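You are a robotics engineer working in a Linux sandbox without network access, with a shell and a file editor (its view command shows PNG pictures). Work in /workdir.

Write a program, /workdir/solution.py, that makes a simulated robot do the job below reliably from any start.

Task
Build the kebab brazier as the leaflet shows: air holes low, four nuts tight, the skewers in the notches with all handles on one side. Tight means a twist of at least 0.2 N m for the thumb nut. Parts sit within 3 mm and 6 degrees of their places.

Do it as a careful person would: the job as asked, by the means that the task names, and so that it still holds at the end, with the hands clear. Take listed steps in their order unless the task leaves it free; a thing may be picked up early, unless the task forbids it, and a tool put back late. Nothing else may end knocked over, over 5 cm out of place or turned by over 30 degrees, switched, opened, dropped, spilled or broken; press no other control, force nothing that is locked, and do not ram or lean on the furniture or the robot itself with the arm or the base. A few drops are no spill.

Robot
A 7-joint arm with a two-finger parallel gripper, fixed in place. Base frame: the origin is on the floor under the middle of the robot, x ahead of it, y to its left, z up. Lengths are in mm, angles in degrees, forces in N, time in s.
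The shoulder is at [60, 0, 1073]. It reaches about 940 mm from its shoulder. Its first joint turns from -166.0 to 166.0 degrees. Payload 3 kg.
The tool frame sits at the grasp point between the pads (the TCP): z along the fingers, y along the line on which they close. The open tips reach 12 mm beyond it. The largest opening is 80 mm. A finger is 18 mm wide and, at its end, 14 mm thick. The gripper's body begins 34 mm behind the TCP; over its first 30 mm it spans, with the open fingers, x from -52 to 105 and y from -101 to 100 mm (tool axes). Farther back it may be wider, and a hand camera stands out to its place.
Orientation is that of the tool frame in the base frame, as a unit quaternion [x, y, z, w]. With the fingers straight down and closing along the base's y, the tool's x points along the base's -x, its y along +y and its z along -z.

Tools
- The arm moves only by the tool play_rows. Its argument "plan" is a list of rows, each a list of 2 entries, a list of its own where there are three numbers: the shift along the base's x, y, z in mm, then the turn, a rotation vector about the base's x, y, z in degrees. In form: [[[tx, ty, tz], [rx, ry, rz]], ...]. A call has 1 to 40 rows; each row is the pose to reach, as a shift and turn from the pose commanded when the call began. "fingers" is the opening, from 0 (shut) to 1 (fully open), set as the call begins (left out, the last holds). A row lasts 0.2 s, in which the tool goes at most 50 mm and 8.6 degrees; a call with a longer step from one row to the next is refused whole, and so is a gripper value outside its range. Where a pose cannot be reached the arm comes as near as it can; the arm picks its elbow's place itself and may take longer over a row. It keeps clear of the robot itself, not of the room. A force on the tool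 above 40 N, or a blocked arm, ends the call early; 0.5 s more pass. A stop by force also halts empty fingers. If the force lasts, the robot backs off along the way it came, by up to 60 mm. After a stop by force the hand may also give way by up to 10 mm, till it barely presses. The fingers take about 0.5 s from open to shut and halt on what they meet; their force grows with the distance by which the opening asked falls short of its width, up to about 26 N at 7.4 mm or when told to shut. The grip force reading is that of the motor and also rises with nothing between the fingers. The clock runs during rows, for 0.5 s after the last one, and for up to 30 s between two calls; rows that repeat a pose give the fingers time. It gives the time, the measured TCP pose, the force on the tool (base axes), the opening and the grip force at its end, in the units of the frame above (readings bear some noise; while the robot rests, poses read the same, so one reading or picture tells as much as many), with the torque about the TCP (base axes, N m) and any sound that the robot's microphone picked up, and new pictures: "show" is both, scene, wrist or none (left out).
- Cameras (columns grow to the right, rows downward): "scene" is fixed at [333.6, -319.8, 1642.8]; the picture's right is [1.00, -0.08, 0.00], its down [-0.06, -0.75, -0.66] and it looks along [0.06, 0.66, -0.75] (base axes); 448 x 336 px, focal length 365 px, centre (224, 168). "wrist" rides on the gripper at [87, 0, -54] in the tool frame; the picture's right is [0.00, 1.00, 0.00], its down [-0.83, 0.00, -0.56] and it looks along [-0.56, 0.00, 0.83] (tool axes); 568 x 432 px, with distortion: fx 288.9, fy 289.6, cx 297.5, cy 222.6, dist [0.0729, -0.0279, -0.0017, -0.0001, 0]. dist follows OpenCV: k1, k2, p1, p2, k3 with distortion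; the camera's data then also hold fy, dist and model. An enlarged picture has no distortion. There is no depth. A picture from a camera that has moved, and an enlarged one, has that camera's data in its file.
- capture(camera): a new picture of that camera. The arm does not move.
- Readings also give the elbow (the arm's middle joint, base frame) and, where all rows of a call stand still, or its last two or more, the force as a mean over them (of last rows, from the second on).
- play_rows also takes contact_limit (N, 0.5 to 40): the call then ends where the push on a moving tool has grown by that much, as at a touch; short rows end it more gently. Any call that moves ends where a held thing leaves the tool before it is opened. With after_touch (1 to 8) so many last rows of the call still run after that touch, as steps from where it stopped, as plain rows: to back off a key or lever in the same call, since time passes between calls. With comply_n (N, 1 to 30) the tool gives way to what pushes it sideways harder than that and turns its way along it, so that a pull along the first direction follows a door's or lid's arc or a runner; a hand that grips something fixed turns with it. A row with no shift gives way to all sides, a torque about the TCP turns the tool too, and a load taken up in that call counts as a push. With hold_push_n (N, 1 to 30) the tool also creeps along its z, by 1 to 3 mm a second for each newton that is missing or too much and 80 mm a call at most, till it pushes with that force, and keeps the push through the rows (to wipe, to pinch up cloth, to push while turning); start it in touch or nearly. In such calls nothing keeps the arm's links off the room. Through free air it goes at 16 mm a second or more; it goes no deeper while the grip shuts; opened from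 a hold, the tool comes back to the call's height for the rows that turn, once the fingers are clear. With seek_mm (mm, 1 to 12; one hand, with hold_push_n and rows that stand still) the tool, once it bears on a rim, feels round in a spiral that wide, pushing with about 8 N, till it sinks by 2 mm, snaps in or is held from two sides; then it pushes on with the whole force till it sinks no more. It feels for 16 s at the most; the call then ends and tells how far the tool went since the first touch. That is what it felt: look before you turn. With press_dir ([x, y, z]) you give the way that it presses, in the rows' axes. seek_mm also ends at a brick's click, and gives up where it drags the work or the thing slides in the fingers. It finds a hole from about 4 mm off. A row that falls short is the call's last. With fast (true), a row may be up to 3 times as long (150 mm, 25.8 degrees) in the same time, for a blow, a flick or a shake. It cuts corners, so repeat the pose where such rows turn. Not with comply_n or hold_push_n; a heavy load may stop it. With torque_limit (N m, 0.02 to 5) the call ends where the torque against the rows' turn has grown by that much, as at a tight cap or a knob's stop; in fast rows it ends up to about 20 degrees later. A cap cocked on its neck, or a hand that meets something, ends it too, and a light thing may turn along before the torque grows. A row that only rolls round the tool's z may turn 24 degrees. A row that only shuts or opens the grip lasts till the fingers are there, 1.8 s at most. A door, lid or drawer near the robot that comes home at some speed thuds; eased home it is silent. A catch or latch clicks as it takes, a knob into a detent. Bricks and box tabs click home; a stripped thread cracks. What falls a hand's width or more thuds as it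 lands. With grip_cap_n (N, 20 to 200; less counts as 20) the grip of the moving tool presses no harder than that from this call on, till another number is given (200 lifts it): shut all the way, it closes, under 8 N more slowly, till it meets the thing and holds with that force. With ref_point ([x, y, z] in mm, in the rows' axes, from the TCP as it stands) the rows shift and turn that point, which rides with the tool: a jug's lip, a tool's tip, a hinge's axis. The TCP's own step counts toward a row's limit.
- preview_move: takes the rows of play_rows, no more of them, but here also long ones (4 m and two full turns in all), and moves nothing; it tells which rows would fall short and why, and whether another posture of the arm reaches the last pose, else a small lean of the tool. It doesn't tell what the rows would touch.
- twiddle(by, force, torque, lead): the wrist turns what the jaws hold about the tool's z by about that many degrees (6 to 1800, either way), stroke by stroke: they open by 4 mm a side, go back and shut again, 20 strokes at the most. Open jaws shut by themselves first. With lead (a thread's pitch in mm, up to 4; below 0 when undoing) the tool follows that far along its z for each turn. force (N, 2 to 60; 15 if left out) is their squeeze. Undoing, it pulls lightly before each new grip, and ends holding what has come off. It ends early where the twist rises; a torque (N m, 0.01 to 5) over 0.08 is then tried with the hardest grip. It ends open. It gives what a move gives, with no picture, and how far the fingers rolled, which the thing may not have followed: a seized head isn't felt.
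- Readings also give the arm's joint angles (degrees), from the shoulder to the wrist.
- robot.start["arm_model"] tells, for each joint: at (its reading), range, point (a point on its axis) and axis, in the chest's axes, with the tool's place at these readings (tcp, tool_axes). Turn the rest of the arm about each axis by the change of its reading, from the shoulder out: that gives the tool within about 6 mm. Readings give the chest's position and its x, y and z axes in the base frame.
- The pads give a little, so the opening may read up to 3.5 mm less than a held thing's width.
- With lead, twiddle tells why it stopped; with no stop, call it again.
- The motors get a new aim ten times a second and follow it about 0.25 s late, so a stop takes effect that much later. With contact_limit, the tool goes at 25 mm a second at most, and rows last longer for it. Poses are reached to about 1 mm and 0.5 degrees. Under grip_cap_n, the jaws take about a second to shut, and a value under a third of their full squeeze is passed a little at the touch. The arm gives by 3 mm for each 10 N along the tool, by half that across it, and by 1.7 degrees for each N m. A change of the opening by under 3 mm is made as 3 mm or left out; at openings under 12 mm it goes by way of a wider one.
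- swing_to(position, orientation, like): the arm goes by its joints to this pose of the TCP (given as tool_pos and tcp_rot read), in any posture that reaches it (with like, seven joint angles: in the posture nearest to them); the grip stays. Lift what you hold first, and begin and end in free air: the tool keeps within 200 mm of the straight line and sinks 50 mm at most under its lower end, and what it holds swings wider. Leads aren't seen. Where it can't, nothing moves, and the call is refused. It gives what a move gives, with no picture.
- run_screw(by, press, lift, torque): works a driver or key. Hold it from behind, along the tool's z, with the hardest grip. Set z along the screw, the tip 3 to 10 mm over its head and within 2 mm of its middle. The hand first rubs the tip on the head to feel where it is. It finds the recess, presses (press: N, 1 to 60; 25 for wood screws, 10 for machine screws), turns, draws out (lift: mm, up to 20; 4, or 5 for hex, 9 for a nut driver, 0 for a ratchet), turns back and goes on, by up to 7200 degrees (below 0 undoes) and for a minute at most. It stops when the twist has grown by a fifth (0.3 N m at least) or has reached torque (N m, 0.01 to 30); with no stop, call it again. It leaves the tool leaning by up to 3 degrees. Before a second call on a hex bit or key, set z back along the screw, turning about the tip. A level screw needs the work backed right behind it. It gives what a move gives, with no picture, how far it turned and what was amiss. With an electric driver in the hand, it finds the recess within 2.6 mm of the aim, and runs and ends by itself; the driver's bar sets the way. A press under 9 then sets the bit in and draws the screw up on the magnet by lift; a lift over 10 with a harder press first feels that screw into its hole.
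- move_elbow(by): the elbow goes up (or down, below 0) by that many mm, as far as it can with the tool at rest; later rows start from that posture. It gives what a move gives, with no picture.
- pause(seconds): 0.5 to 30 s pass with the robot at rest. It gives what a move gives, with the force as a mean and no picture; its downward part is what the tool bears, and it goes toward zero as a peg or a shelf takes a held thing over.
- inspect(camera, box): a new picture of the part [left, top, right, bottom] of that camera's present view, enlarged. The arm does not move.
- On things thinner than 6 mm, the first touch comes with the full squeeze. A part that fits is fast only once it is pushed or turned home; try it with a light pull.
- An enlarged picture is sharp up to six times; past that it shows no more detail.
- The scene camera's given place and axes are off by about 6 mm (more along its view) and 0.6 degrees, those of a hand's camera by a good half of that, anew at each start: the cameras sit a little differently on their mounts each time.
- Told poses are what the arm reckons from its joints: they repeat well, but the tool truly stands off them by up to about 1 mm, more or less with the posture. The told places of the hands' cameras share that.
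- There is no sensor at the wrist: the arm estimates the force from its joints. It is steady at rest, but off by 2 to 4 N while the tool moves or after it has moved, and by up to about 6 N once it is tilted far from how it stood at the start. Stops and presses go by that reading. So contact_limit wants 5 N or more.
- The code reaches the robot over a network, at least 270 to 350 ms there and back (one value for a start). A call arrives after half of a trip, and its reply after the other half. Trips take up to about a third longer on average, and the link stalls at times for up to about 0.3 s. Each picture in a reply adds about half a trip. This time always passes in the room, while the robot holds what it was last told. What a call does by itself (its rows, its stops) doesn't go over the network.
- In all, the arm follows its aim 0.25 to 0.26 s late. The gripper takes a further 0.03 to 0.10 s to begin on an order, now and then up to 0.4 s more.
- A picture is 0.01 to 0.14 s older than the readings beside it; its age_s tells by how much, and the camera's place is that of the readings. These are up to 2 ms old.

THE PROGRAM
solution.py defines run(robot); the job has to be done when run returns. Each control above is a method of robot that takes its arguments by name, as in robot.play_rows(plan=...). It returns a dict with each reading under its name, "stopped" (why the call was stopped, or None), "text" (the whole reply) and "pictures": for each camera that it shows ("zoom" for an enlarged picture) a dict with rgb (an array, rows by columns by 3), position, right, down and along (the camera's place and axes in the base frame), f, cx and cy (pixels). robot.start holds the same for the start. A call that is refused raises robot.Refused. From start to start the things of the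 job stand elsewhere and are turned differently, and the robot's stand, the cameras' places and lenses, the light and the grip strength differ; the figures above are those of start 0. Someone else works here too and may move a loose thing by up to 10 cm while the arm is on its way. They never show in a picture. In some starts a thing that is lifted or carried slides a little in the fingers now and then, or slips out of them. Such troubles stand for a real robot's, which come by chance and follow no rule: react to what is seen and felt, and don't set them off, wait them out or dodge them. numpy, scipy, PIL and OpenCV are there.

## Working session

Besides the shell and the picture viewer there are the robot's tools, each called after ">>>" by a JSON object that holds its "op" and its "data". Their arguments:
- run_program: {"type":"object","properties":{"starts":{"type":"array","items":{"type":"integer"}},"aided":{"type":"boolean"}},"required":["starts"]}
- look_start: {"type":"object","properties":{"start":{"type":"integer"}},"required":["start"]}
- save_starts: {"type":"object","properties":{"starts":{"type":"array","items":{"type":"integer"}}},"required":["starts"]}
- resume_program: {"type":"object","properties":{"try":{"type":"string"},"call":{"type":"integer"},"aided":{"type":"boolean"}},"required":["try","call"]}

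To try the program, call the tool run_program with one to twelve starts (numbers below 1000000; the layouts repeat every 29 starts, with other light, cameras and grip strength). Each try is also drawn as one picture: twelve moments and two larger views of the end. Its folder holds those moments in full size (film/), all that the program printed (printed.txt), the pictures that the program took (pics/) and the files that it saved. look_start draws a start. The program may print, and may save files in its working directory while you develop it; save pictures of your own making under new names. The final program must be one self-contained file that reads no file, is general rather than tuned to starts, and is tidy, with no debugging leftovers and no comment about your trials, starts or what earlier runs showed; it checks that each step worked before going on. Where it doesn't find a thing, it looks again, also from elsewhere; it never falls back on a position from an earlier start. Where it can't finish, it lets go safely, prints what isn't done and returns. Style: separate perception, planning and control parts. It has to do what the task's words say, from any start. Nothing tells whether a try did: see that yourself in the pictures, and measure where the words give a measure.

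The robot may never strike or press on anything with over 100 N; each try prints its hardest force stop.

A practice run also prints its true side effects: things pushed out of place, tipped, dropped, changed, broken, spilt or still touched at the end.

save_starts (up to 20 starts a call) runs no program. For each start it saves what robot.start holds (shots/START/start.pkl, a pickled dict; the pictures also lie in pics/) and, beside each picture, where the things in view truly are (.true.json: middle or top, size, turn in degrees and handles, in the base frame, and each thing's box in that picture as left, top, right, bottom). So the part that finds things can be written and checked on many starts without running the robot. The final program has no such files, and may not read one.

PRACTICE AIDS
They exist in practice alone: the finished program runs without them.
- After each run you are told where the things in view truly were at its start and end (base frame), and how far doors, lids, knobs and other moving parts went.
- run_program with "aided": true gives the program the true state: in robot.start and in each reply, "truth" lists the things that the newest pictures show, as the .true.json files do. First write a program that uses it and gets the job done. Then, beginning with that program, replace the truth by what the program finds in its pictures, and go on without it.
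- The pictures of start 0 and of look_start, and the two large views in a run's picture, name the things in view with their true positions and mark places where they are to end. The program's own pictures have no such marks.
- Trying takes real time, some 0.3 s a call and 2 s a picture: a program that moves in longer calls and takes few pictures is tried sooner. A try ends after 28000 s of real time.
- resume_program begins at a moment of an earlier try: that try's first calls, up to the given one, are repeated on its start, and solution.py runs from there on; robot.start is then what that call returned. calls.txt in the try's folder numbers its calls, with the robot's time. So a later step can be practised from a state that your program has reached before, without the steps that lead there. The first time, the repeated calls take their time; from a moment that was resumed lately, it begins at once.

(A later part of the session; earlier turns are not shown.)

```bash
cd /workdir && cat src/70_arm.py src/80_handler.py
```

```text
# ----------------------------------------------------------------------------
# Control: the arm and the gripper
# ----------------------------------------------------------------------------

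class Arm:
    """Moves to absolute poses and keeps the latest readings."""

    FULL_OPENING = 80.0
    ROW_TIME = 0.2
    MOST_ROWS = 40
    LONGEST_ROW, WIDEST_ROW = 48.0, 8.2

    def __init__(self, robot):
        self.robot = robot
        self.kinematics = Kinematics(robot.start)
        self.read(robot.start)
        self.aim = self.pose.copy()

    def read(self, reply):
        self.pose = pose(reply["tool_pos"], Rotation.from_quat(reply["tcp_rot"]).as_matrix())
        self.joints = np.array(reply["joint angles"], float)
        self.opening = reply["opening"]
        self.stopped = reply.get("stopped")

    def order(self, control, aim, **arguments):
        try:
            self.read(control(**arguments))
        except self.robot.Refused as refusal:
            raise Setback(f"the robot refused a move: {refusal}") from refusal
        self.aim = self.pose.copy() if self.stopped or aim is None else aim.copy()

    def swing(self, tool):
        """Go by the joints to a pose; row by row along the same way if the robot finds none."""
        joints = self.kinematics.solve(tool)
        try:
            self.order(self.robot.swing_to, tool, position=tool[:3, 3].tolist(), like=joints.tolist(),
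                       orientation=Rotation.from_matrix(tool[:3, :3]).as_quat().tolist())
        except Setback:
            self.trace(self.kinematics.way(self.joints, joints, 2.5)[1:] + [tool])
        if not self.stopped:
            self.order(self.robot.pause, tool, seconds=0.5)

    def play(self, poses, opening=None, **options):
        if opening is not None:
            options["fingers"] = float(np.clip(opening / self.FULL_OPENING, 0, 1))
        plan = [[(row[:3, 3] - self.aim[:3, 3]).tolist(), rotation_between(self.aim, row).tolist()] for row in poses]
        self.order(self.robot.play_rows, poses[-1], plan=plan, **options)

    def trace(self, poses):
        """Go through some poses, with rows put in between those that lie too far apart."""
        rows = []
        for before, after in zip([self.aim] + poses, poses):
            count = 1 + int(max(distance(before, after) / self.LONGEST_ROW, angle(before, after) / self.WIDEST_ROW))
            rows += [blend(before, after, (index + 1) / count) for index in range(count)]
        for start in range(0, len(rows), self.MOST_ROWS):
            self.play(rows[start:start + self.MOST_ROWS])
            if self.stopped:
                break

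    def slide(self, tool, speed=120.0, **options):
        """Go straight to a pose, easing in and out."""
        rows = max(distance(self.aim, tool) / (speed * self.ROW_TIME), angle(self.aim, tool) / 5.0, 1.0)
        rows = min(int(np.ceil(rows)), self.MOST_ROWS - 1)
        shares = 0.5 - 0.5 * np.cos(np.pi * np.arange(1, rows + 1) / rows)
        self.play([blend(self.aim, tool, share) for share in shares] + [tool], **options)

    def set_opening(self, width):
        """A stop by force halts the fingers too, so they are told again."""
        for _ in range(3):
            self.play([self.aim] * 4, opening=width)
            if not self.stopped:
                break

    def feel(self, width):
        """Bear down on a rim and feel round for the way in."""
        self.play([self.aim] * 3, hold_push_n=8, seek_mm=width, press_dir=[0, 0, -1])
        self.aim = self.pose.copy()

    def pinch(self):
        """Shut the fingers with their tips pressed on what lies under them."""
        for opening, rows in ((None, 3), (0, 7)):
            self.play([self.aim] * rows, opening, hold_push_n=6, press_dir=[0, 0, -1])
            self.aim = self.pose.copy()

    def twiddle(self, **arguments):
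        self.order(self.robot.twiddle, None, **arguments)


class Eye:
    """The camera on the hand."""

    def __init__(self, robot, arm):
        self.robot = robot
        self.arm = arm
        self.lens = View(robot.start["pictures"]["wrist"])
        self.mount = inverse(arm.pose) @ self.lens.told
        self.correction = np.eye(4)
        self.balance = np.ones(3)

    def shoot(self, part=None):
        """A picture, or an enlarged part of it, placed by the tool's own reading."""
        if part is None:
            picture = self.robot.capture(camera="wrist")["pictures"]["wrist"]
        else:
            picture = self.robot.inspect(camera="wrist", box=part)["pictures"]["zoom"]
        return Shot(dict(picture, position=(self.arm.pose @ self.mount)[:3, 3]), self.arm.pose, self.arm.opening)

    def view(self, shot):
        return View(shot.picture, self.correction, self.balance, finger_solid(shot.opening).at(shot.tool))

    def look(self):
        return self.view(self.shoot())

    def look_closely(self, points, margin=40):
        """A view that is enlarged round some points."""
        whole = self.lens.size
        pixels = self.lens.pixels(transform(inverse(self.arm.pose @ self.mount @ self.correction), points))
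        pixels = np.clip(pixels, margin, whole - margin)
        share = np.max((np.ptp(pixels, axis=0) + 2 * margin) / whole)
        if share > 0.85:
            return self.look()
        corner = np.clip((pixels.min(0) + pixels.max(0) - whole * share) / 2, 0, whole * (1 - share))
        return self.view(self.shoot(np.r_[corner, corner + whole * share].astype(int).tolist()))
# ----------------------------------------------------------------------------
# Control: taking things and setting them down
# ----------------------------------------------------------------------------

class Handler:
    """Carries out plans, and keeps the scene up to date as it does."""

    HOVER = ROD_TOP + 9
    LOW_HOVER = 25.0
    SEEN = 0.35
    SEEN_AGAIN = {GRATE: 0.8, RAIL: 0.8, SKEWER: 0.6}
    SEATED = 4.5
    HANGING = 3.2
    ASTRAY = 2.5
    OFFSETS = [(0, 0), (0, 0), (0, 1.6), (0, -1.6), (2, 0), (-2, 0)]
    SLOT_OFFSETS = [(0, across) for across in (0, 0, 1.4, -1.4, 2.8, -2.8, 4.2, -4.2)]
    TWISTS = (0.3, 0.3, 0.3, 0.3, 0.25, 0.22)

    def __init__(self, arm, eye, planner):
        self.arm = arm
        self.eye = eye
        self.planner = planner
        self.scene = planner.scene
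        self.held = None
        self.in_hand = np.eye(4)

    @property
    def load(self):
        return NOTHING if self.held is None else self.held.kind.solid.at(self.in_hand)

    def check_hold(self):
        if self.held is not None:
            self.held.pose = self.arm.pose @ self.in_hand
            if self.arm.opening < 1.0:
                thing, self.held = self.held, None
                thing.fallen = True
                raise Setback(f"the {thing.kind.name} slipped out", thing)

    def slide(self, tool, speed=120.0, **options):
        self.arm.slide(tool, speed, **options)
        self.check_hold()

    def rise(self):
        if self.planner.aloft(self.arm.aim, self.load)[2, 3] > self.arm.aim[2, 3] + 1:
            if self.held is None and not is_under(self.arm.aim, backed(self.arm.aim, APPROACH)):
                self.slide(backed(self.arm.aim, APPROACH), 60)
            self.slide(self.planner.aloft(self.arm.aim, self.load))

    def travel(self, tool):
        for stop in self.planner.route(self.arm.joints, tool, self.load, self.arm.opening):
            self.arm.swing(stop)
            self.check_hold()
            if self.arm.stopped:
                raise Setback("the arm was stopped on its way")

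    def carry(self, tool):
        """Take the held thing to a pose: low over the table, or else by the arm's joints."""
        way = self.planner.low_way(self.arm.joints, tool, self.load, self.arm.opening)
        if way is not None:
            self.slide(shift(z=way[0][2, 3] - self.arm.aim[2, 3]) @ self.arm.aim)
            self.arm.trace(way[1:] + way[-1:])
            self.check_hold()
        if way is None or self.arm.stopped or np.abs(self.arm.joints - self.arm.kinematics.solve(tool)).max() > 35:
            self.rise()
            self.travel(self.planner.aloft(tool, self.load))
        self.slide(tool)

    def sight(self, thing, search, before=None):
        """Update a thing's pose from a new picture; gives how well it shows. It should show about as well as before."""
        view = self.eye.look()
        if thing.carrier is self.scene.rack:
            self.watch_carrier(thing.carrier, view)
        fit = track_standing(self.scene, thing, [view], search)
        if fit.support < self.SEEN or fit.count < 15:
            raise Setback(f"the {thing.kind.name} is not where it was", thing)
        self.scene.move(thing, fit.pose)
        if before is not None and thing.kind in self.SEEN_AGAIN and (
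                fit.support < before * self.SEEN_AGAIN[thing.kind] or end_support(self.scene, thing, view) < self.SEEN):
            raise Setback(f"the {thing.kind.name} seems to have been moved", thing)
        return fit.support

    def reach(self, plan):
        """Bring the open fingers round a thing; gives the pose that they are to have there."""
        thing, grip = plan.thing, plan.grip
        on_thing = inverse(thing.pose) @ plan.pick.tool
        self.travel(self.planner.aloft(backed(plan.pick.tool, APPROACH), thing.kind.solid.at(inverse(grip.tool))))
        support = self.sight(thing, 7)
        self.slide(backed(thing.pose @ on_thing, APPROACH), opening=plan.pick.opening)
        self.sight(thing, 3, None if thing.failed_grips else support)
        tool = plan.pick.tool if plan.action is TIGHTEN else thing.pose @ on_thing
        self.slide(backed(tool, APPROACH - 10))
        self.slide(backed(tool, -grip.sink), 40, contact_limit=8)
        if distance(self.arm.pose, tool) > 4:
            raise Setback(f"the hand did not get round the {thing.kind.name}", thing)
        if self.arm.stopped and not grip.sink:
            self.slide(backed(self.arm.aim, 1.5))
        return tool

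    def grasp(self, plan):
        tool, width = self.reach(plan), plan.grip.width
        if plan.grip.sink:
            self.arm.pinch()
        else:
            self.arm.set_opening(0)
        if not max(0.6 * width - 0.5, width - 6) < self.arm.opening < width + 2.5:
            self.slide(backed(self.arm.aim, plan.grip.sink))
            self.arm.set_opening(plan.pick.opening)
            raise Setback(f"the fingers did not close on the {plan.thing.kind.name}", plan.thing)
        miss = transform(inverse(self.arm.pose), tool[:3, 3])
        self.in_hand = shift(miss[0], 0, miss[2]) @ inverse(plan.grip.tool)

    def lift(self, thing):
        self.scene.things.remove(thing)
        self.held, thing.carrier, thing.stand = thing, None, thing.pose
        self.slide(shift(z=22) @ self.arm.aim, 40)

    def view_load(self):
        kind, corners = self.held.kind, np.vstack(self.load.corners())
        if kind in (GRATE, RAIL) or self.arm.opening > 40:
            return self.eye.look()
        shown = corners[corners[:, 0] > -15] if kind in PLATES else corners
        return self.eye.look_closely(transform(self.arm.pose, shown))

    def watch_load(self):
        """Take note of how the held thing lies between the pads; gives by how many degrees it has swung."""
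        if self.held.kind is SKEWER:
            return 0.0
        fit = track_held(self.scene, self.held, self.view_load(), self.arm.pose)
        if fit.support < 0.55 or fit.count < 15:
            return 0.0
        before, self.in_hand = self.in_hand, inverse(self.arm.pose) @ fit.pose
        self.check_hold()
        return rotation_between(before, self.in_hand)[1]

    def watch_carrier(self, carrier, view):
        """Where the base or the rack seems to stand from here."""
        track, sure = (track_base, 0.75) if carrier is self.scene.base else (track_holder, 0.6)
        fit = track(self.scene, carrier, [view], carrier.pose, self.load.at(self.arm.pose))
        if fit.tried > 60 and fit.support < 0.2:
            raise Setback(f"the {carrier.kind.name} is not where it was", carrier)
        if fit.count < 40 or fit.support < sure:
            return carrier.pose
        if distance(fit.pose, carrier.pose) > 1.8 or angle(fit.pose, carrier.pose) > 0.6:
            self.scene.move(carrier, fit.pose)
        return fit.pose

    def hoisted(self, tool, level):
        """The pose straight over or under another in which the load's lowest point is at a level."""
        return shift(z=level - lowest(self.load.at(tool))) @ tool

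    def hover(self, place, offset, level):
        """Hold the thing over a place, moved along and across it; gives the tool's pose down there."""
        tool = place @ inverse(self.in_hand)
        tool = pose(offset[0] * np.cross(UP, place[:3, 1]) + offset[1] * place[:3, 1]) @ tool
        self.slide(self.hoisted(tool, level))
        return tool

    def lower(self, tool, push):
        """Go down till the held thing meets something; gives how far over the goal that was."""
        self.slide(shift(z=-2.5) @ tool, 30, contact_limit=push)
        return self.arm.pose[2, 3] - tool[2, 3]

    def enter(self, tool):
        """Start a plate into its posts; tells whether it went. An end that catches swings it without being felt."""
        inside = shift(z=WALL - 7) @ tool
        if self.lower(inside, 6) > 0 and self.lower(inside, 11) > 2:
            return False
        return not has_swung(self.held, self.view_load(), self.arm.pose)

    def urge(self, tool, reach):
        """Go on from a touch short of a seat, feeling about on a rod's tip; tells whether the thing got there."""
        for _ in range(3):
            start = self.arm.pose[2, 3]
            if self.held.kind in (POST, RAIL, NUT) and self.held.pose[2, 3] > self.scene.table + ROD_SHOULDER - 4:
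                self.arm.feel(3)
                self.check_hold()
            else:
                self.lower(tool, 11)
            if self.arm.pose[2, 3] - tool[2, 3] < reach or self.arm.pose[2, 3] > start - 2:
                break
        return self.arm.pose[2, 3] - tool[2, 3] < reach

    def insert(self, place, carrier):
        """Lower the held thing to a place, trying round it for the way in."""
        kind, seating, along = self.held.kind, carrier is self.scene.base, 0.0
        reach = self.SEATED + (5.5 if kind in PLATES or seating and kind is NUT else 0)
        level = self.scene.table + self.HOVER if carrier else lowest(kind.solid.at(place)) + self.LOW_HOVER
        offsets = self.OFFSETS if seating else self.SLOT_OFFSETS if carrier else [(0, 0)]
        for attempt, offset in enumerate(np.array(offsets)):
            tool = self.hover(place, offset + (along, 0), level)
            swing = self.watch_load()
            if attempt and seating and kind in PLATES and abs(swing) > 2.5:
                along = -np.sign(swing * tool[:3, 1] @ place[:3, 1])
            tool = self.hover(place, offset + (along, 0), level)
            if not (seating and kind in PLATES) or self.enter(tool):
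                if self.lower(tool, 6) < reach or seating and self.urge(tool, reach):
                    return
            self.slide(self.hoisted(self.arm.aim, level))
        raise Setback(f"the {kind.name} does not go in", *filter(None, [carrier]))

    def deliver(self, hold, carrier):
        thing, place = self.held, hold.frame
        self.carry(self.planner.aloft(hold.tool, self.load) if carrier else shift(z=self.LOW_HOVER) @ hold.tool)
        if carrier is not None:
            on_carrier, view = inverse(carrier.pose) @ place, self.eye.look()
            place = self.watch_carrier(carrier, view) @ on_carrier
            if thing.kind in PLATES and carrier is self.scene.base:
                place = track_slots(self.scene, place, view, self.load.at(self.arm.pose))
        self.insert(place, carrier)
        self.release(hold.opening)
        thing.pose = pose(thing.pose[:3, 3], place[:3, :3]) if thing.kind is NUT else place
        thing.carrier = carrier

    def release(self, opening):
        self.scene.things.append(self.held)
        self.held = None
        self.arm.set_opening(opening)

    def let_go(self):
        """Set the held thing down on whatever lies under it."""
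        self.lower(self.hoisted(self.arm.aim, self.scene.table), 8)
        self.release(self.arm.opening + 12)

    def put_down(self):
        """Be rid of the held thing: where it came from, else wherever there is room."""
        self.rise()
        self.watch_load()
        for hold, carrier in islice(self.planner.refuges(self.held, inverse(self.in_hand)), 3):
            try:
                self.deliver(hold, carrier)
                return
            except Setback as setback:
                self.scene.doubt(*setback.suspects)
                if self.held is None:
                    raise
        self.let_go()

    def inspect(self, thing):
        """Check that a thing has stayed where it was let go of. If one on a rod has not, the base has moved."""
        search = 6 if thing.kind is SKEWER or thing.carrier is self.scene.rack else 4
        fit = track_standing(self.scene, thing, [self.eye.look()], search)
        if fit.support < self.SEEN:
            raise Setback(f"the {thing.kind.name} did not stay in place", thing)
        if thing.carrier is not self.scene.base:
            thing.pose = fit.pose
        elif distance(fit.pose, thing.pose) > self.ASTRAY:
            self.scene.doubt(thing if thing.kind in (GRATE, SKEWER) else self.scene.base)

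    def press_home(self, rail):
        """Press a rail down toward each end, which may hang on its rod's shoulder; tells whether both are down."""
        over, gaps = shift(z=22) @ self.arm.aim, []
        self.slide(over)
        self.arm.set_opening(0)
        for x in both(1.5 * NOTCH_PITCH):
            ready = pose(x * rail.pose[:3, 0]) @ over
            tool = shift(z=rail.pose[2, 3] + RAIL.size[2] - lowest(finger_solid(0).at(ready))) @ ready
            self.slide(ready)
            if self.lower(tool, 8) > self.HANGING:
                self.arm.feel(3)
            gaps.append(self.arm.pose[2, 3] - tool[2, 3])
            self.slide(ready)
        return max(gaps) < self.HANGING

    def transfer(self, plan):
        thing = plan.thing
        self.grasp(plan)
        self.lift(thing)
        self.deliver(plan.place, plan.outcome.carrier)
        if plan.action is SEAT and thing.kind is RAIL and not self.press_home(thing):
            thing.carrier = None
            raise Setback("a rail does not lie flat")
        self.rise()
        if plan.action is TURN:
            thing.pose = plan.outcome.pose
            self.scene.doubt(thing)
        else:
            thing.fallen = False
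            self.inspect(thing)

    def tow(self, plan):
        self.grasp(plan)
        start = self.arm.pose
        self.slide(pose((plan.place.tool - plan.pick.tool)[:3, 3]) @ self.arm.aim, 20, contact_limit=20)
        self.scene.move(self.scene.rack, pose((self.arm.pose - start)[:3, 3] * (1, 1, 0)) @ self.scene.rack.pose)
        self.scene.doubt(self.scene.rack)
        self.arm.set_opening(plan.place.opening)
        self.rise()

    def tighten(self, plan):
        """Screw a nut down till the twist rises; last with less twist, in case the jaws slip before that."""
        nut = plan.thing
        self.reach(plan)
        seat = min((self.scene.base.pose @ each for each in SEATS[NUT]), key=lambda each: distance(each, nut.pose))
        lowest_grip, idle = (seat @ plan.grip.tool)[2, 3] + 1, False
        for index, twist in enumerate(self.TWISTS):
            self.arm.twiddle(by=1800, lead=1, torque=twist)
            nut.tight = "torque" in (self.arm.stopped or "")
            idle = index > 0 and self.arm.pose[2, 3] > lowest_grip + NUT_TRAVEL - 2
            if nut.tight or idle:
                break
            on_axis = (*plan.pick.tool[:2, 3], max(self.arm.pose[2, 3], lowest_grip))
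            self.slide(downward(on_axis, yaw_of(self.arm.pose)), 40)
        self.rise()
        if idle and not nut.tight:
            nut.carrier = None
            raise Setback("a nut does not catch on its thread")
        nut.pose = seat
        if not nut.tight:
            raise Setback("a nut does not come tight", nut)
        self.inspect(nut)

    def carry_out(self, plan):
        try:
            {TOW: self.tow, TIGHTEN: self.tighten}.get(plan.action, self.transfer)(plan)
        except Setback:
            plan.thing.failed_grips.append(plan.grip)
            raise
```

```bash
cd /workdir && cat src/48_fallen.py src/90_builder.py src/47_tracking.py
```

```text
# ----------------------------------------------------------------------------
# Perception: finding a thing that has fallen or been moved, however it lies
# ----------------------------------------------------------------------------

Fall = namedtuple("Fall", "attitudes variants likenesses")


def leanings(rolls, pitches):
    return [turn(y=pitch) @ turn(x=roll) for roll, pitch in product(rolls, pitches)]


def slides(*lengths):
    return [shift(length) for length in lengths]


FLIP = leanings((0, 180), [0])
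ROLLS = leanings(range(0, 360, 15), [0])
HOLES_HIGH = [shift(z=36) @ turn(x=180)]
RAIL_ROLLS = leanings((0, 20, -20, 45, -45, 90, -90, 124, -124), [0])
NUT_TURNS = FLIP + [turn(z=yaw) @ turn(y=80) for yaw in range(0, 360, 45)]
POST_TURNS = [turn(z=roll) for roll in (0, 30, 60)]
FALLS = {POST: Fall(leanings([0], (0, 40, 70, 90)), POST_TURNS, POST_TURNS),
         LONG_PLATE: Fall(leanings([90], range(0, 41, 5)), ROLLS, slides(0, 22, -22, 44, -44) + HOLES_HIGH),
         SHORT_PLATE: Fall(leanings([90], range(0, 91, 15)), ROLLS, slides(0, 26, -26) + HOLES_HIGH),
         GRATE: Fall(leanings((0, 20, 40), (0, 12, -12, 25, -25)), slides(0, 4, -4), slides(0, 12, -12, 24, -24)),
         RAIL: Fall(leanings([0], (0, 7, 15, 25, 40)), RAIL_ROLLS, RAIL_ROLLS + slides(12, -12, 38, -38, 76, -76)),
         NUT: Fall(FLIP, NUT_TURNS, NUT_TURNS),
         SKEWER: Fall(leanings([0], (0, 15, 35, 60)), [turn(), turn(z=180)], leanings([0], (0, 5, -5, 10, -10)))}


REPOSES = {POST: [POST.resting(turn(y=tilt)) for tilt in (0, 90)],
           GRATE: [np.eye(4)],
           RAIL: [RAIL.resting(turn(x=roll)) for roll in (0, 90, 124)],
           NUT: [NUT.resting(turn(y=tilt)) for tilt in (0, 73, 180)],
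           SKEWER: SKEWER.stances[:1],
           **{kind: [kind.resting(turn(x=90))] for kind in PLATES}}


def seek_fallen(scene, kind, space, hints=(), tries=5):
    """The best free fit of a kind of thing: at the hinted poses, or where its colour shows unaccounted for."""
    fall, others = FALLS[kind], scene.solid().grown(-1)
    middle = kind.patches[0].solid.frames[:, :3, 3].mean(0)
    swing = float(np.clip(1200 / kind.size.max(), 6, 25))
    spread = {NUT: (7, 7, 7, 25, 25, 0), SKEWER: (7, 7, 7, 0, 10, 10)}.get(kind, (7, 7, 7, 15, swing, swing))

    def fit(start, search):
        views = nearest_views(space.views, transform(start, middle))
        found = fit_pose(views, kind.marks, start, spread, search, pose(middle), others)
        skin = transform(found.pose, kind.skin)
        sunk = (skin[:, 2] < scene.table - 6) | others.grown(-2).contains(skin)
        return found if sunk.mean() < 0.1 else found._replace(count=0)

    def best(start, changes, search):
        return max((fit(start @ about(middle, change), search) for change in changes), key=merit)

    hinted = max((fit(hint, 5) for hint in hints), key=merit, default=None)
    fits = [best(hinted.pose, fall.likenesses, 4)] if hinted else []
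    guesses = [guess for attitude in fall.attitudes
               for guess in space.search(kind.patches, kind.resting(attitude), 1, 0.2, lifts=14, count=3)]
    guesses = [guess for _, guess in sorted(guesses, key=lambda entry: -entry[0])]
    for attempt in range(tries):
        if not guesses or attempt and any(each.support > 0.75 and each.count > kind.size.max() for each in fits):
            break
        guess = guesses.pop(0)
        fits.append(best(best(guess, fall.variants, 7).pose, fall.likenesses, 4))
        guesses = [other for other in guesses if distance(other, guess) > 10 or angle(other, guess) > 15]
    return max(fits, key=merit, default=Fit(np.eye(4), 0, 0))


def levelled(kind, frame):
    """A round thing's pose, turned about its own axis till its y lies level."""
    if kind is SKEWER:
        return frame @ turn(x=np.degrees(np.arctan2(-frame[2, 1], frame[2, 2])))
    return frame @ turn(z=np.degrees(np.arctan2(frame[2, 1], frame[2, 0]))) if kind is NUT else frame


def reposed(scene, kind, fit, views):
    """A fit set down on the bare table in an attitude that is stable there, if the pictures agree."""
    others, frame = scene.solid().grown(-1), levelled(kind, fit.pose)
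    centre, levels = transform(frame, kind.middle), []
    propped = others.gap(transform(frame, kind.skin).T) < 6
    for repose in REPOSES[kind]:
        upward = max((twin[:3, :3] @ repose[2, :3] for twin in kind.twins(frame)), key=lambda way: way[2])
        slant = np.degrees(np.arccos(min(upward[2], 1)))
        drop = centre[2] - scene.table - transform(repose, kind.middle)[2]
        if slant < (18 if propped else 35) and abs(drop) < 12:
            laid = shift(z=-drop) @ about(centre, turn(*slant * unit(np.cross(upward, UP)))) @ frame
            level = fit_pose(nearest_views(views, centre), kind.marks, laid, (6, 6, 0, 0, 0, 5), 6,
                             inverse(laid) @ pose(centre - drop * UP), others)
            if level.count > 0.75 * fit.count and not others.grown(-2).contains(transform(level.pose, kind.skin)).any():
                levels.append(level)
    return max(levels, key=merit, default=fit)


def is_seated(kind, frame, seat):
    along, across, up = transform(inverse(seat), transform(frame, kind.middle)) - kind.middle
    raised = NUT_TRAVEL + 5 if kind is NUT else 0
    return (np.hypot(along, across) < (2.5 if kind in (GRATE, SKEWER) else 4) and -4 < up < 3.5 + raised
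            and min(angle(frame, twin) for twin in kind.twins(seat)) < (12 if kind in (NUT, POST) else 5))


def stood_in_slot(kind, frame, rack):
    """A plate's pose with its foot in the rack's nearest slot, leaning so that its top edge stays where it is."""
    upright = rack.pose @ in_slot(kind, inverse(rack.pose) @ frame)
    aside = transform(inverse(upright) @ frame, kind.size * UP)[1]
    return upright @ turn(x=-np.degrees(aside / kind.size[2]))


def settle(scene, thing, frame, views):
    """Take a lost thing back into the scene at a pose: in a seat, in the rack, on the table or anyhow."""
    kind = thing.kind
    thing.pose, thing.carrier, thing.tight = levelled(kind, frame), None, False
    seats = [seat for seat in scene.vacant(kind) if is_seated(kind, thing.pose, seat)]
    if seats:
        thing.pose, thing.carrier = (pose(frame[:3, 3], seats[0][:3, :3]) if kind is NUT else seats[0]), scene.base
    elif kind in PLATES:
        thing.carrier = scene.rack if is_slotted(thing, scene.rack) else None
        if thing.carrier and tilt_of(frame) < 12:
            thing.pose = stood_in_slot(kind, frame, scene.rack)
    elif kind is not SKEWER and tilt_of(frame) < 12 and abs(frame[2, 3] - scene.table) < 5:
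        upright = scene.examine(kind, scene.laid(thing.pose, np.eye(4)), views)
        if kind in (NUT, POST) or tilt_of(frame) < 4:
            thing.pose = upright.pose
    thing.fallen |= kind is not SKEWER and tilt_of(thing.pose) > 12
    scene.lost.remove(thing)
    scene.things.append(thing)


def seek_lost(scene, views, centre, reach):
    """Seek the lost things round a point; gives those that were found."""
    found = []
    for thing in list(scene.lost):
        space = ColourSpace(views, np.r_[centre[:2], scene.table], reach, 140, known=scene.things, quorum=2.5)
        slots = [scene.rack.pose @ slot for kind, slot in RACK_LOAD if kind is thing.kind]
        usual = [place for place in [thing.stand] + scene.vacant(thing.kind) + slots
                 if all(distance(place, other.pose) > 10 for other in scene.of_kind(thing.kind))]
        fit = reposed(scene, thing.kind, seek_fallen(scene, thing.kind, space, [thing.pose] + usual), views)
        if fit.count and tilt_of(fit.pose) < 12:
            usual.append(fit.pose)
        plain = max((track_standing(scene, Thing(thing.kind, place), nearest_views(views, place[:3, 3]), 6)
                     for place in usual), key=merit, default=fit)
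        if plain.count > 40 and plain.support > max(0.6, fit.support - 0.1):
            fit = plain
        if fit.support > 0.5 and fit.count > max(40, 0.6 * thing.kind.size.max()):
            settle(scene, thing, fit.pose, views)
            found.append(thing)
    return found


def follow_carrier(scene, carrier, views):
    """Bring the pose of the base, the rack or the skewers' rest up to date."""
    kind, riders = carrier.kind, scene.riders(carrier)

    def fit_near(guess, around):
        near = nearest_views(views, guess[:3, 3])
        if kind is BASE:
            return track_base(scene, carrier, near, guess)
        return track_holder(around, carrier, near, guess, asides=(0, 10, -10, 22, -22))

    fit = fit_near(carrier.pose, scene)
    if fit.tried > 150 and fit.support < 0.45:
        rest = scene.supposing([carrier, *riders])
        space = ColourSpace(views, carrier.pose[:3, 3], 260, 30, known=rest.things)
        guesses = [min(kind.twins(guess), key=lambda twin: angle(twin, carrier.pose))
                   for _, guess in space.search(kind.patches[:1], np.eye(4), kind.folds, count=3)]
        fit = max([fit] + [fit_near(guess, rest) for guess in guesses], key=merit)
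    if fit.count > 100 and fit.support > 0.35:
        scene.move(carrier, fit.pose)


def review(scene, views, suspect):
    """Find a suspect thing anew, and with it all round it that is no longer as it was."""
    place = suspect.centre
    if suspect.kind in STEPS:
        scene.forget(suspect)
    near = [thing for thing in scene.things if thing.solid.gap(suspect.skin.T) < 115]
    for thing in near:
        if thing.kind in (BASE, RACK, REST):
            follow_carrier(scene, thing, views)
    for thing in near:
        if thing.kind in STEPS and (thing.carrier is not scene.base or thing.kind is suspect.kind):
            search = 7 if thing.carrier is scene.rack else 4
            fit = track_standing(scene, thing, nearest_views(views, thing.centre), search)
            if fit.tried > 40 and fit.support < {scene.base: 0.35, scene.rack: 0.5, None: 0.65}[thing.carrier]:
                scene.forget(thing)
            elif fit.tried > 40 and thing.carrier is not scene.base:
                thing.pose = fit.pose
    seek_lost(scene, views, place, 330)
# ----------------------------------------------------------------------------
# The job
# ----------------------------------------------------------------------------

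class Builder:
    """Works through the leaflet's steps, and looks into whatever goes wrong."""

    PATIENCE = 16
    REPEATS = 6
    MOST_MOVES = 45

    def __init__(self, robot):
        self.arm = Arm(robot)
        self.eye = Eye(robot, self.arm)
        self.surveyor = Surveyor(robot, self.arm, self.eye)
        self.scene = self.surveyor.survey()
        self.planner = Planner(self.arm.kinematics, self.scene)
        self.handler = Handler(self.arm, self.eye, self.planner)

    def look_from(self, tools):
        views = []
        for tool in tools:
            tool = max(tool, self.planner.aloft(tool), key=lambda each: each[2, 3])
            with suppress(NoWay):
                self.handler.travel(tool)
                if self.arm.opening < Arm.FULL_OPENING - 2:
                    self.arm.set_opening(Arm.FULL_OPENING)
                views.append(self.eye.look())
        return views

    def look_round(self, place):
        azimuth = self.arm.kinematics.azimuth(place)
        centre = np.r_[place[:2], self.scene.table] - max(self.arm.kinematics.radius(place) - 720, 0) * heading(azimuth)
        return self.look_from(downward(centre + (0, 0, 240) + 20 * heading(azimuth + yaw), azimuth + yaw, 14)
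                              for yaw in (345, 270, 180, 95))

    def look_into(self, suspect):
        """Find a thing anew: where it was, else anywhere on the table."""
        review(self.scene, self.look_round(suspect.centre), suspect)
        if self.scene.lost:
            centre = self.scene.base.pose[:3, 3]
            views = self.look_from(self.surveyor.station_poses(MAIN_STATIONS + SPARE_STATIONS, centre))
            for thing in seek_lost(self.scene, views, centre, 750):
                review(self.scene, self.look_round(thing.centre), thing)

    def clear_hand(self):
        if self.handler.held is not None:
            self.scene.doubt(self.handler.held)
            self.handler.put_down()
        self.handler.rise()

    def advance(self, step):
        """Make one move toward the end of a step."""
        self.clear_hand()
        while self.scene.doubtful:
            self.look_into(self.scene.doubtful[0])
            del self.scene.doubtful[0]
        if self.planner.is_open(step):
            plan = self.planner.next_move(step)
            if plan is None:
                raise Setback(f"no {step.name} can be taken", *self.scene.loose(step), *self.scene.lost)
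            self.handler.carry_out(plan)

    def do_step(self, step):
        reasons = []
        for _ in range(self.MOST_MOVES):
            if not self.scene.doubtful and not self.planner.is_open(step):
                return
            try:
                self.advance(step)
            except Setback as setback:
                self.scene.doubt(*setback.suspects)
                reasons.append(str(setback))
                if len(reasons) > self.PATIENCE or reasons.count(reasons[-1]) > self.REPEATS:
                    raise
        raise Setback(f"the {step.name}s take too many moves")

    def check_work(self):
        """Look at the finished brazier from all sides; tells whether its top is still as it was put."""
        views = self.look_round(self.scene.base.centre)
        follow_carrier(self.scene, self.scene.base, views)
        for thing in self.scene.of_kind(NUT, SKEWER):
            fit = track_standing(self.scene, thing, views, 5)
            if fit.support < Handler.SEEN:
                self.scene.doubt(thing)
            elif thing.kind is SKEWER and distance(fit.pose, thing.pose) > TOLERANCE:
                thing.pose, thing.carrier = fit.pose, None
        return not self.scene.doubtful and not self.scene.loose(SKEWER)

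    def build(self):
        for _ in range(3):
            for step in STEPS:
                self.do_step(step)
            if self.check_work():
                return
        raise Setback("the finished brazier does not look right")

    def withdraw(self):
        """Set down what is held and take the hand away from the work."""
        with suppress(Setback):
            self.clear_hand()
        with suppress(Setback):
            if self.handler.held is not None:
                self.handler.let_go()
            self.handler.rise()

    def undone(self):
        counts = {f"{kind.name}(s) not in place": len(self.scene.vacant(kind)) for kind in STEPS}
        counts["nut(s) not tight"] = len(self.planner.slack_nuts())
        return [f"{count} {fault}" for fault, count in counts.items() if count]


def run(robot):
    try:
        builder = Builder(robot)
    except Setback as setback:
        print(f"Nothing is built: {setback}.")
        return
    try:
        builder.build()
    except Setback as setback:
        builder.withdraw()
        print(f"Not done: {setback}.", *builder.undone(), sep="\n")
# ----------------------------------------------------------------------------
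# Perception: following a known thing from close by
# ----------------------------------------------------------------------------

def is_slotted(thing, rack):
    skin = transform(inverse(rack.pose), thing.skin)
    foot = skin[skin[:, 2] < RACK.size[2] - 4]
    return (thing.kind in PLATES and len(foot) > 10 and np.abs(wrap(foot[:, 1], SLOT_PITCH)).mean() < 7
            and np.all(np.abs(foot.mean(0)[:2]) < RACK.size[:2] / 2)
            and abs(thing.pose[:3, 1] @ rack.pose[:3, 1]) > 0.96)


def track_standing(scene, thing, views, search, held=NOTHING):
    """The fit of a thing that should still be about where it was. A plate in the rack may lean to either side."""
    kind = thing.kind
    toppled = tilt_of(thing.pose) > 12
    features = kind.marks if toppled else kind.details if scene.is_over_base(thing) else kind.features
    if is_slotted(thing, scene.rack):
        pivot = pose(thing.skin[np.argsort(thing.skin[:, 2])[:20]].mean(0), scene.rack.pose[:3, :3])
        spread = (search, 0.7, 0, 0.6 * search, 0, 0.5)
        steps = [move(x=way * search) for move in (shift, turn) for way in both(0.8)]
    else:
        pivot = level_pose(*thing.centre, yaw_of(thing.pose))
        spread = (search, search, 0, 0, 0, {POST: 8.0, NUT: 8.0 * toppled}.get(kind, 1.5))
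        steps = [pose(0.8 * search * heading(way)) for way in range(0, 360, 90)]
    pivot, others = inverse(thing.pose) @ pivot, (scene.solid(thing) + held).grown(-0.5)
    fits = [fit_pose(views, features, thing.pose, spread, search, pivot, others)]
    for step in steps if fits[0].support < 0.7 else ():
        start = thing.pose @ pivot @ step @ inverse(pivot)
        fits.append(fit_pose(views, features, start, spread, search / 2, pivot, others))
    return max(fits, key=lambda fit: fit.count * (1.15 if fit is fits[0] else 1))


def end_support(scene, thing, view):
    """The share of a thing's crosswise edges that show. Its sides look the same wherever it has slid along them."""
    found = []
    for feature in thing.kind.features:
        points, pixels, normals = outline(view, feature.shape, thing.pose, scene.solid(thing), 2.0)
        lengthwise = unit(view.project(transform(thing.pose @ shift(1), points)) - pixels)
        crosswise = np.abs(np.sum(lengthwise * normals, axis=1)) > 0.7
        found += list(np.isfinite(find_edges(view, feature.colour, pixels[crosswise], normals[crosswise], 2.5)))
    return np.mean(found) if len(found) > 5 else 1.0


def track_base(scene, base, views, guess, held=NOTHING):
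    """The fit of the base with the posts and nuts on it. Its rim alone is easily taken for its shadow."""
    riders, onto_base = scene.riders(base), inverse(base.pose)
    features = BASE.details + [Feature(placed(onto_base @ thing.pose, feature.shape), feature.colour)
                               for thing in riders if thing.kind in (POST, NUT) for feature in thing.kind.features]
    others = scene.solid(base, *riders) + held
    work = Solid.union(thing.solid for thing in riders).at(onto_base).grown(-2.5)

    def fit(start):
        return fit_pose(views, features, start, (1, 1, 0, 0, 0, 0.3), 3, others=others + work.at(start))

    unmoved = fit(guess)
    if unmoved.support > 0.7:
        return unmoved
    moved = max((fit(pose(3.5 * heading(way)) @ guess) for way in range(0, 360, 45)), key=merit)
    return moved if moved.count > 1.35 * unmoved.count else unmoved


def track_holder(scene, holder, views, guess, held=NOTHING, asides=(0, 10, -10)):
    """The fit of the rack or the skewers' rest. It may have been pushed aside, so its rim is sought first."""
    features, others = holder.kind.features, scene.solid(holder) + held

    def fit(shown, start, search):
        return fit_pose(views, shown, start, np.array([1, 1, 0, 0, 0, 0.3]) * search / 3, search, others=others)

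    starts = [guess] + [fit(features[:1], guess @ shift(y=aside), 13).pose for aside in asides]
    return max((fit(features, start, 3) for start in starts), key=lambda each: each.count)


def track_slots(scene, place, view, held):
    """A plate's place, moved to where its two posts truly stand."""
    posts = sorted(scene.of_kind(POST), key=lambda post: distance(post.pose, place))[:2]
    ends, seen = [], []
    for post in posts:
        ends.append(place @ shift(transform(inverse(place), post.centre)[0]))
        fit = track_standing(scene, post, [view], 2, held)
        trust = fit.count / (fit.count + 8) * (fit.support > 0.5 and distance(fit.pose, ends[-1]) < 4)
        seen.append(blend(ends[-1], fit.pose, trust)[:3, 3])
    skew = bearing(seen[1] - seen[0]) - bearing((ends[1] - ends[0])[:3, 3])
    return level_pose(*np.mean(seen, axis=0), yaw_of(place) + skew)


def has_swung(plate, view, tool):
    """Whether the near top corner of a held plate has left its place in the picture."""
    end = np.sign(plate.pose[:3, 0] @ tool[:3, 0]) * plate.kind.size[0] / 2
    corner = transform(plate.pose, box([end], spaced(-0.6, 0.6, 0.3), [plate.kind.size[2]]))
    pixels = view.project(corner)
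    onward = view.project(corner + 1.8 * tool[:3, 0]) - pixels
    return np.isfinite(find_edges(view, MIRROR, pixels, unit(onward), np.linalg.norm(onward[0]))).mean() < 0.5


def track_held(scene, thing, view, tool):
    """The fit of a thing between the pads, where it may have slid and swung."""
    kind, pivot = thing.kind, inverse(thing.pose) @ tool
    features, others = kind.details, scene.solid()
    if roll_of(pivot) > 45:
        starts = [tool @ turn(x=roll) @ inverse(pivot) for roll in (0, 5, -5, 10, -10)]
        return max((fit_pose([view], kind.marks, start, (2, 0.4, 2, 4, 4, 1), 4, pivot, others) for start in starts),
                   key=merit)

    def likelihood(fit):
        moved = inverse(tool) @ fit.pose @ pivot
        return fit.support - 0.005 * (distance(moved, np.eye(4)) + angle(moved, np.eye(4)))

    starts = [tool @ shift(x, 0, z) @ turn(y=swing) @ inverse(pivot) for swing in (0, 2.5, -2.5, 5, -5)
              for x, z in ((0, 0), (2, 0), (-2, 0), (4, 0), (-4, 0), (0, 3), (0, 6), (0, 9))]
    rough = max((fit_pose([view], features, start, (1, 0.4, 1, 0.3, 1, 0.3), 1.5, pivot, others) for start in starts),
                key=likelihood)
    return fit_pose([view], features, rough.pose, (3, 0.4, 5, 0.3, 3, 0.3), 0.5, pivot, others)
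```

```bash
cd /workdir && sed -n 205,215p src/60_planner.py; cat src/45_scene.py | head -120; cat dev/sdig.sh; ls runs/044_start122 | head -30
```

```text
                   + distance(plan.thing.pose, self.scene.base.pose) / 25)

    def tightening(self, nut):
        hold = self.hold(NUT, nut.pose, GRIPS[NUT][0], Obstacles(self.scene, nut), self.RELEASE_SLACKS)
        return hold and Plan(TIGHTEN, nut, GRIPS[NUT][0], hold, hold, nut, hold.cost)

    def tidying(self, step):
        """A way to take up what has fallen: a thing of this step, or any that lies on the work."""
        strays = [thing for thing in self.scene.loose(*STEPS)
                  if thing.fallen and thing.kind is step or self.scene.is_over_base(thing)]
        return first(thing.kind is step and self.direct(thing) or self.aside(thing) for thing in strays)
# ----------------------------------------------------------------------------
# Perception: what stands where on the table
# ----------------------------------------------------------------------------

STOCK = {BASE: 1, GRATE: 1, RAIL: 2, RACK: 1, REST: 1, POST: 4, NUT: 4, LEAFLET: 1, SKEWER: 5}
TABLE_HEIGHTS = (640.0, 860.0)


def nearest_views(views, point, count=5):
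    showing = [view for view in views if sample(view.clear(), view.project(point)).item() > 0.5]
    return sorted(showing, key=lambda view: np.linalg.norm(view.position - point))[:count]


def likeness(views, colour, points):
    """How much some points look like a colour, as a mean over the pictures that show them."""
    shown, alike = np.sum([(sample(view.clear(), view.project(points)).sum(),
                            sample(view.cue(colour.likeness) * view.clear(), view.project(points)).sum())
                           for view in views], axis=0)
    return alike / max(shown, 1e-6)


def break_in_edge(views, frame):
    """How much the gleaming edge along a frame's x fades at the origin, as between two plates."""
    gap, flanks = (transform(frame, box(xs, (-1, 0, 1), [0])) for xs in (spaced(-8, 8, 4), (-40, -32, -24, 24, 32, 40)))
    return likeness(views, GLEAM, flanks) - likeness(views, GLEAM, gap)


def work_centre(picture):
    """Roughly where the job lies, from the red and brass things in the scene camera's picture."""
    rgb = picture["rgb"].reshape(-1, 3).astype(float)
    view = View(picture, balance=1 / np.median(rgb, axis=0))
    pixels = np.argwhere((view.cue(RED.likeness) > 0.5) | (view.cue(BRASS.likeness) > 0.5))[:, ::-1]
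    points = view.at_height(pixels, np.mean(TABLE_HEIGHTS) + 20)
    points = points[np.abs(np.linalg.norm(points[:, :2], axis=1) - 650) < 350]
    if len(points) < 10:
        return None
    crowd = cKDTree(points).query_ball_point(points, 300)
    return np.median(points[max(crowd, key=len)], axis=0)


def find_base(views, centre):
    """The base's pose, which also tells the table's height."""
    found = []
    for height in spaced(*TABLE_HEIGHTS, 20):
        space = ColourSpace(views, (*centre[:2], height), 550, 24, cell=5.0)
        found += space.search(BASE.patches, np.eye(4), BASE.folds, least=0.5)[:1]
    for _, guess in sorted(found, key=lambda entry: -entry[0])[:3]:
        fit = fit_pose(nearest_views(views, guess[:3, 3]), BASE.features, guess, (15, 15, 20, 0, 0, 5), 20)
        if fit.support > 0.3:
            return fit.pose
    return None


class Scene:
    """The things that are found, lost or in need of another look, and the ground: the table that they span."""

    def __init__(self, base):
        self.table = base[2, 3]
        self.base = Thing(BASE, base)
        self.things = [self.base]
        self.lost = []
        self.doubtful = []
        self.ground = np.zeros((0, 2), np.float32)

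    def supposing(self, gone=(), added=()):
        """The scene as it would be after a change."""
        scene = copy(self)
        scene.things = [thing for thing in self.things if thing not in gone] + list(added)
        return scene

    @property
    def rack(self):
        return self.of_kind(RACK)[0]

    @property
    def top(self):
        """How high over the table the parts reach."""
        return max(np.max(thing.solid.corners(), axis=(0, 1))[2] for thing in self.of_kind(BASE, *STEPS)) - self.table

    def of_kind(self, *kinds):
        return [thing for thing in self.things if thing.kind in kinds]

    def solid(self, *without):
        return Solid.union([thing.solid for thing in self.things if thing not in without])

    def loose(self, *kinds):
        return [thing for thing in self.of_kind(*kinds) if thing.carrier is not self.base]

    def is_over_base(self, thing):
        return bool(np.all(np.abs(transform(inverse(self.base.pose), thing.centre)[:2]) < BASE.size[:2] / 2))

    def riders(self, carrier):
        return [thing for thing in self.things if thing.carrier is carrier]

    def move(self, thing, frame):
        for rider in self.riders(thing):
            rider.pose = frame @ inverse(thing.pose) @ rider.pose
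        thing.pose = frame

    def missing(self):
        return [kind for kind, count in STOCK.items() if len(self.of_kind(kind)) < count]

    def doubt(self, *things):
        self.doubtful += [thing for thing in things if thing not in self.doubtful]

    def forget(self, thing):
        if thing in self.things:
            self.things.remove(thing)
            thing.stand = thing.pose
        if thing not in self.lost:
            self.lost.append(thing)

    def vacant(self, kind):
        """The seats of a kind that are still empty."""
        seated = [thing.pose for thing in self.of_kind(kind) if thing.carrier is self.base]
        seats = [self.base.pose @ seat for seat in SEATS[kind]]
        return [seat for seat in seats if all(distance(seat, taken) > 15 for taken in seated)]

    def take_stock(self, views, strictness=1.0):
        """Find the things that are still missing."""
#!/bin/bash
for d in /workdir/runs/$1_start${2:-*}; do echo "== ${d##*/} $(head -1 $d/printed.txt 2>/dev/null)"; grep "DROP\|SETBACK\|FOUND\|LOST\|PUTDOWN\|LETGO\|swung\|Error\|STOP.*limit\|PLAN.* \(turn\|tow\|drag\)" $d/out.txt | grep -v "slipped out" | cut -c1-125 | awk '{k=$0; sub(/^ *[0-9]+ /,"",k); gsub(/[-0-9.#]+/,"",k); gsub(/ +/," ",k); c[k]++; if ($0 ~ /DROP/) delete c; if (c[k]<=1 || $0 ~ /PLAN/) print}' ; done | sed 's/tilt [0-9]* \([a-zA-Z]*\) ERR.*tilt/\1/; s/array//g; s/  */ /g; s/\. / /g; s/\.\]/]/g; s/ cost.*//; s/ STOP play_rows stopped in row/STOP/' | awk '/DROP/{printf "\n%s |",$0; next} /^==/{printf "\n%s",$0; next} {$1=""; printf "%s;",$0}'; echo
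calls.txt
film
film.png
out.txt
pics
printed.txt
rec.pkl
solution.py
state1011.pkl
state103.pkl
state1030.pkl
state1041.pkl
state1054.pkl
state116.pkl
state129.pkl
state142.pkl
state160.pkl
state173.pkl
state193.pkl
state213.pkl
state233.pkl
state245.pkl
state258.pkl
state279.pkl
state301.pkl
state323.pkl
state345.pkl
state367.pkl
state380.pkl
state39.pkl
```

```bash
cd /workdir && cat dev/rec.py dev/tail_stress.py; cat tmp/u1.py; cat dev/res.sh
```

```text
import sys; sys.path.insert(0,'/workdir/dev')
from off import *
from PIL import Image
KINDS={k.name:k for k in (BASE,POST,GRATE,RAIL,NUT,SKEWER,LONG_PLATE,SHORT_PLATE,RACK,REST,LEAFLET)}
NAMES['nut']='thumb nut'
class Rec:
    def __init__(s,run):
        s.dir=f'/workdir/runs/{run}'; s.d=pickle.load(open(s.dir+'/rec.pkl','rb')); s.shots={x['n']:x for x in s.d['shots']}; s.events=s.d['events']
        for e in s.events: e['n']=s.d['shots'][e['shot']]['n']
    def shot(s,n):
        import glob
        x=s.shots[n]; F=sorted((g for g in glob.glob(s.dir+'/pics/*.png') if '/000_' not in g),key=lambda g:int(g.split('/')[-1].split('_')[0])); f=F[len(F)-len(s.shots)+list(s.shots).index(n)]
        return Shot(dict(x['pic'],rgb=np.array(Image.open(f).convert('RGB'))),x['tool'],x['opening'])
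    def view(s,n):
        x=s.shot(n); return View(x.picture,s.d['corr'],s.d['bal'],finger_solid(x.opening).at(x.tool))
    def scene(s,e):
        th=[Thing(KINDS[k],p) for k,p,c in e['scene']]; sc=Scene(th[0].pose); sc.things=th; sc.base=th[0]
        for t,(k,p,c) in zip(th,e['scene']): t.carrier=c and [u for u in th if u.kind.name==c][0]
        return sc
def review_case(R,i):
    r=R.d['reviews'][i]; sc=R.scene(r); sc.ground=r['ground']; sc.lost=[Thing(KINDS[k],p) for k,p in r['lost']]
    k,p,j=r['suspect']; t=sc.things[j] if j is not None else next((x for x in sc.lost if np.allclose(x.pose,p)),None) or Thing(KINDS[k],p)
    if j is None: t.fallen=True
    return sc,[R.view(n) for n in r['shots']],t,[x for n in r['shots'] for x in R.shots[n]['truth'] or []]
def load_state(run,call):
    st=pickle.load(open(f'/workdir/runs/{run}/state{call}.pkl','rb')); start=pickle.load(open(f'/workdir/runs/{run}/rec.pkl','rb'))['start']
    th=[Thing(KINDS[k],p) for k,p,c in st['things']]; sc=Scene(th[0].pose); sc.things=th; sc.base=th[0]; sc.ground=st['ground']; sc.table=st['table']
    for t,(k,p,c) in zip(th,st['things']): t.carrier=c and [u for u in th if u.kind.name==c][0]
    for t,extra in zip(th,st.get('extra',[])): t.__dict__.update(extra)
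    return Planner(Kinematics(start),sc)
def plan_view(sc,out='/workdir/tmp/a.png',extra=(),k=1.0):
    pts=np.vstack([t.skin for t in sc.things])[:,:2]; lo=np.minimum(pts.min(0),0)-40; hi=pts.max(0)+40; im=np.full((*((hi-lo)*k).astype(int)[::-1],3),255,np.uint8)
    px=lambda p:np.int32(np.c_[p[:,0]-lo[0],hi[1]-p[:,1]]*k)
    for r in (500,650,800): cv2.circle(im,tuple(px(np.array([[60,0]]))[0].tolist()),int(r*k),(200,200,200))
    for s,col in [(t.solid,(0,0,255) if t.fallen else (0,0,0)) for t in sc.things]+[(e,(255,0,0)) for e in extra]:
        for c in s.corners(): cv2.polylines(im,[cv2.convexHull(px(c))],True,col)
    if out: cv2.imwrite(out,im)
    return im
def survey_case(run):
    import re
    R=Rec(run); first=int(re.search(r'(?:PLAN|SETBACK) #(\d+)',open(R.dir+'/out.txt').read()).group(1))
    ns=[n for n in R.shots if n<=first]; st=pickle.load(open(f'{R.dir}/state{first}.pkl','rb'))
    truth={}
    for n in ns:
        for t in R.shots[n]['truth'] or []: truth[t['name'],tuple(np.round(t['centre']))]=t
    return R,[R.view(n) for n in ns],st,list(truth.values())
def any_survey(run):
    if run[:3] in('018','019'):
        corr,bal,B,things,st=pickle.load(open(f'/workdir/tmp/scene{run.split("start")[-1]}.pkl','rb'))
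        shots=[Shot(*s) for s in pickle.load(open(f'/workdir/runs/{run}/survey.pkl','rb'))['shots']]
        return [View(x.picture,corr,bal,finger_solid(x.opening).at(x.tool)) for x in shots],B,st['truth']
    R,vs,st,T=survey_case(run); return vs,st['things'][0][1],T
import zlib
class Stress:
    left=None; rng=None; count={}
_lift,_play,_swing=Handler.lift,Arm.play,Arm.swing
GROUPS=[{'long plate':0.6,'short plate':0.6},{'post':0.25,'grate':0.6,'rail':0.7,'nut':0.6,'skewer':0.4}]
def lift(h,thing):
    S=Stress
    if S.rng is None:
        S.rng=np.random.default_rng(zlib.crc32(h.scene.base.pose.tobytes())); S.h=h; S.group=GROUPS[GROUP if GROUP is not None else int(S.rng.integers(2))]
    S.left=None
    if not thing.fallen and S.rng.random()<S.group.get(thing.kind.name,0) and S.count.get(thing.kind,0)<3:
        S.count[thing.kind]=S.count.get(thing.kind,0)+1; S.left=S.at=S.rng.uniform(*DROP_TIMES)
    _lift(h,thing)
def let_fall(a,poses):
    P('DROP',Stress.h.held.kind.name,'%.1f'%Stress.at); Stress.left=None
    _play(a,poses,a.opening+14); a.set_opening(0); a.stopped='dropped'
def play(a,poses,opening=None,**o):
    S=Stress
    if o or opening is not None: S.left=None
    if S.left is not None and S.h.held is not None:
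        k=int(max(S.left,0)/0.2); S.left-=0.2*len(poses)+0.85
        if k<len(poses):
            if k: _play(a,poses[:k])
            if not a.stopped or not k: let_fall(a,(poses[k:]+poses[-1:]*3)[:3])
            return
    _play(a,poses,opening,**o)
Handler.lift,Arm.play=lift,play
GROUP=None; DROP_TIMES=(1.5,7.0)
import sys,time; sys.path.insert(0,'/workdir/dev')
from rec import *
for a in sys.argv[1:]:
    run,n,k=a.split(':'); pl=load_state(run,int(n)); t=time.time(); p=pl.next_move(KINDS[k.replace('_',' ')]); Bi=inverse(pl.scene.rack.pose)
    print(a,'%.1fs'%(time.time()-t),p and (p.action,p.thing.kind.name,transform(Bi,p.thing.centre).round(),transform(Bi,p.outcome.centre).round(),round(p.cost)))
    print([(t.kind.name,transform(Bi,t.centre).round(),round(tilt_of(t.pose))) for t in pl.scene.loose(*PLATES)])
#!/bin/bash
# usage: dev/res.sh RUN STATE [extra tails] -> builds a resuming solution and prints the call number
cd /workdir; run=$1; st=$2; shift 2
echo "RESUME=('$run',$st)" > tmp/tail_where.py
python3 dev/build.py dev/tail_log.py "$@" dev/tail_resume.py tmp/tail_where.py
t=$(grep -m1 "\(PLAN\|SETBACK\) #$st " runs/$run/out.txt | awk '{print $1}')
awk -v t=$t -v s=$st '$2>t-0.6 && $2<t+0.6 && $1<=s' runs/$run/calls.txt
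```

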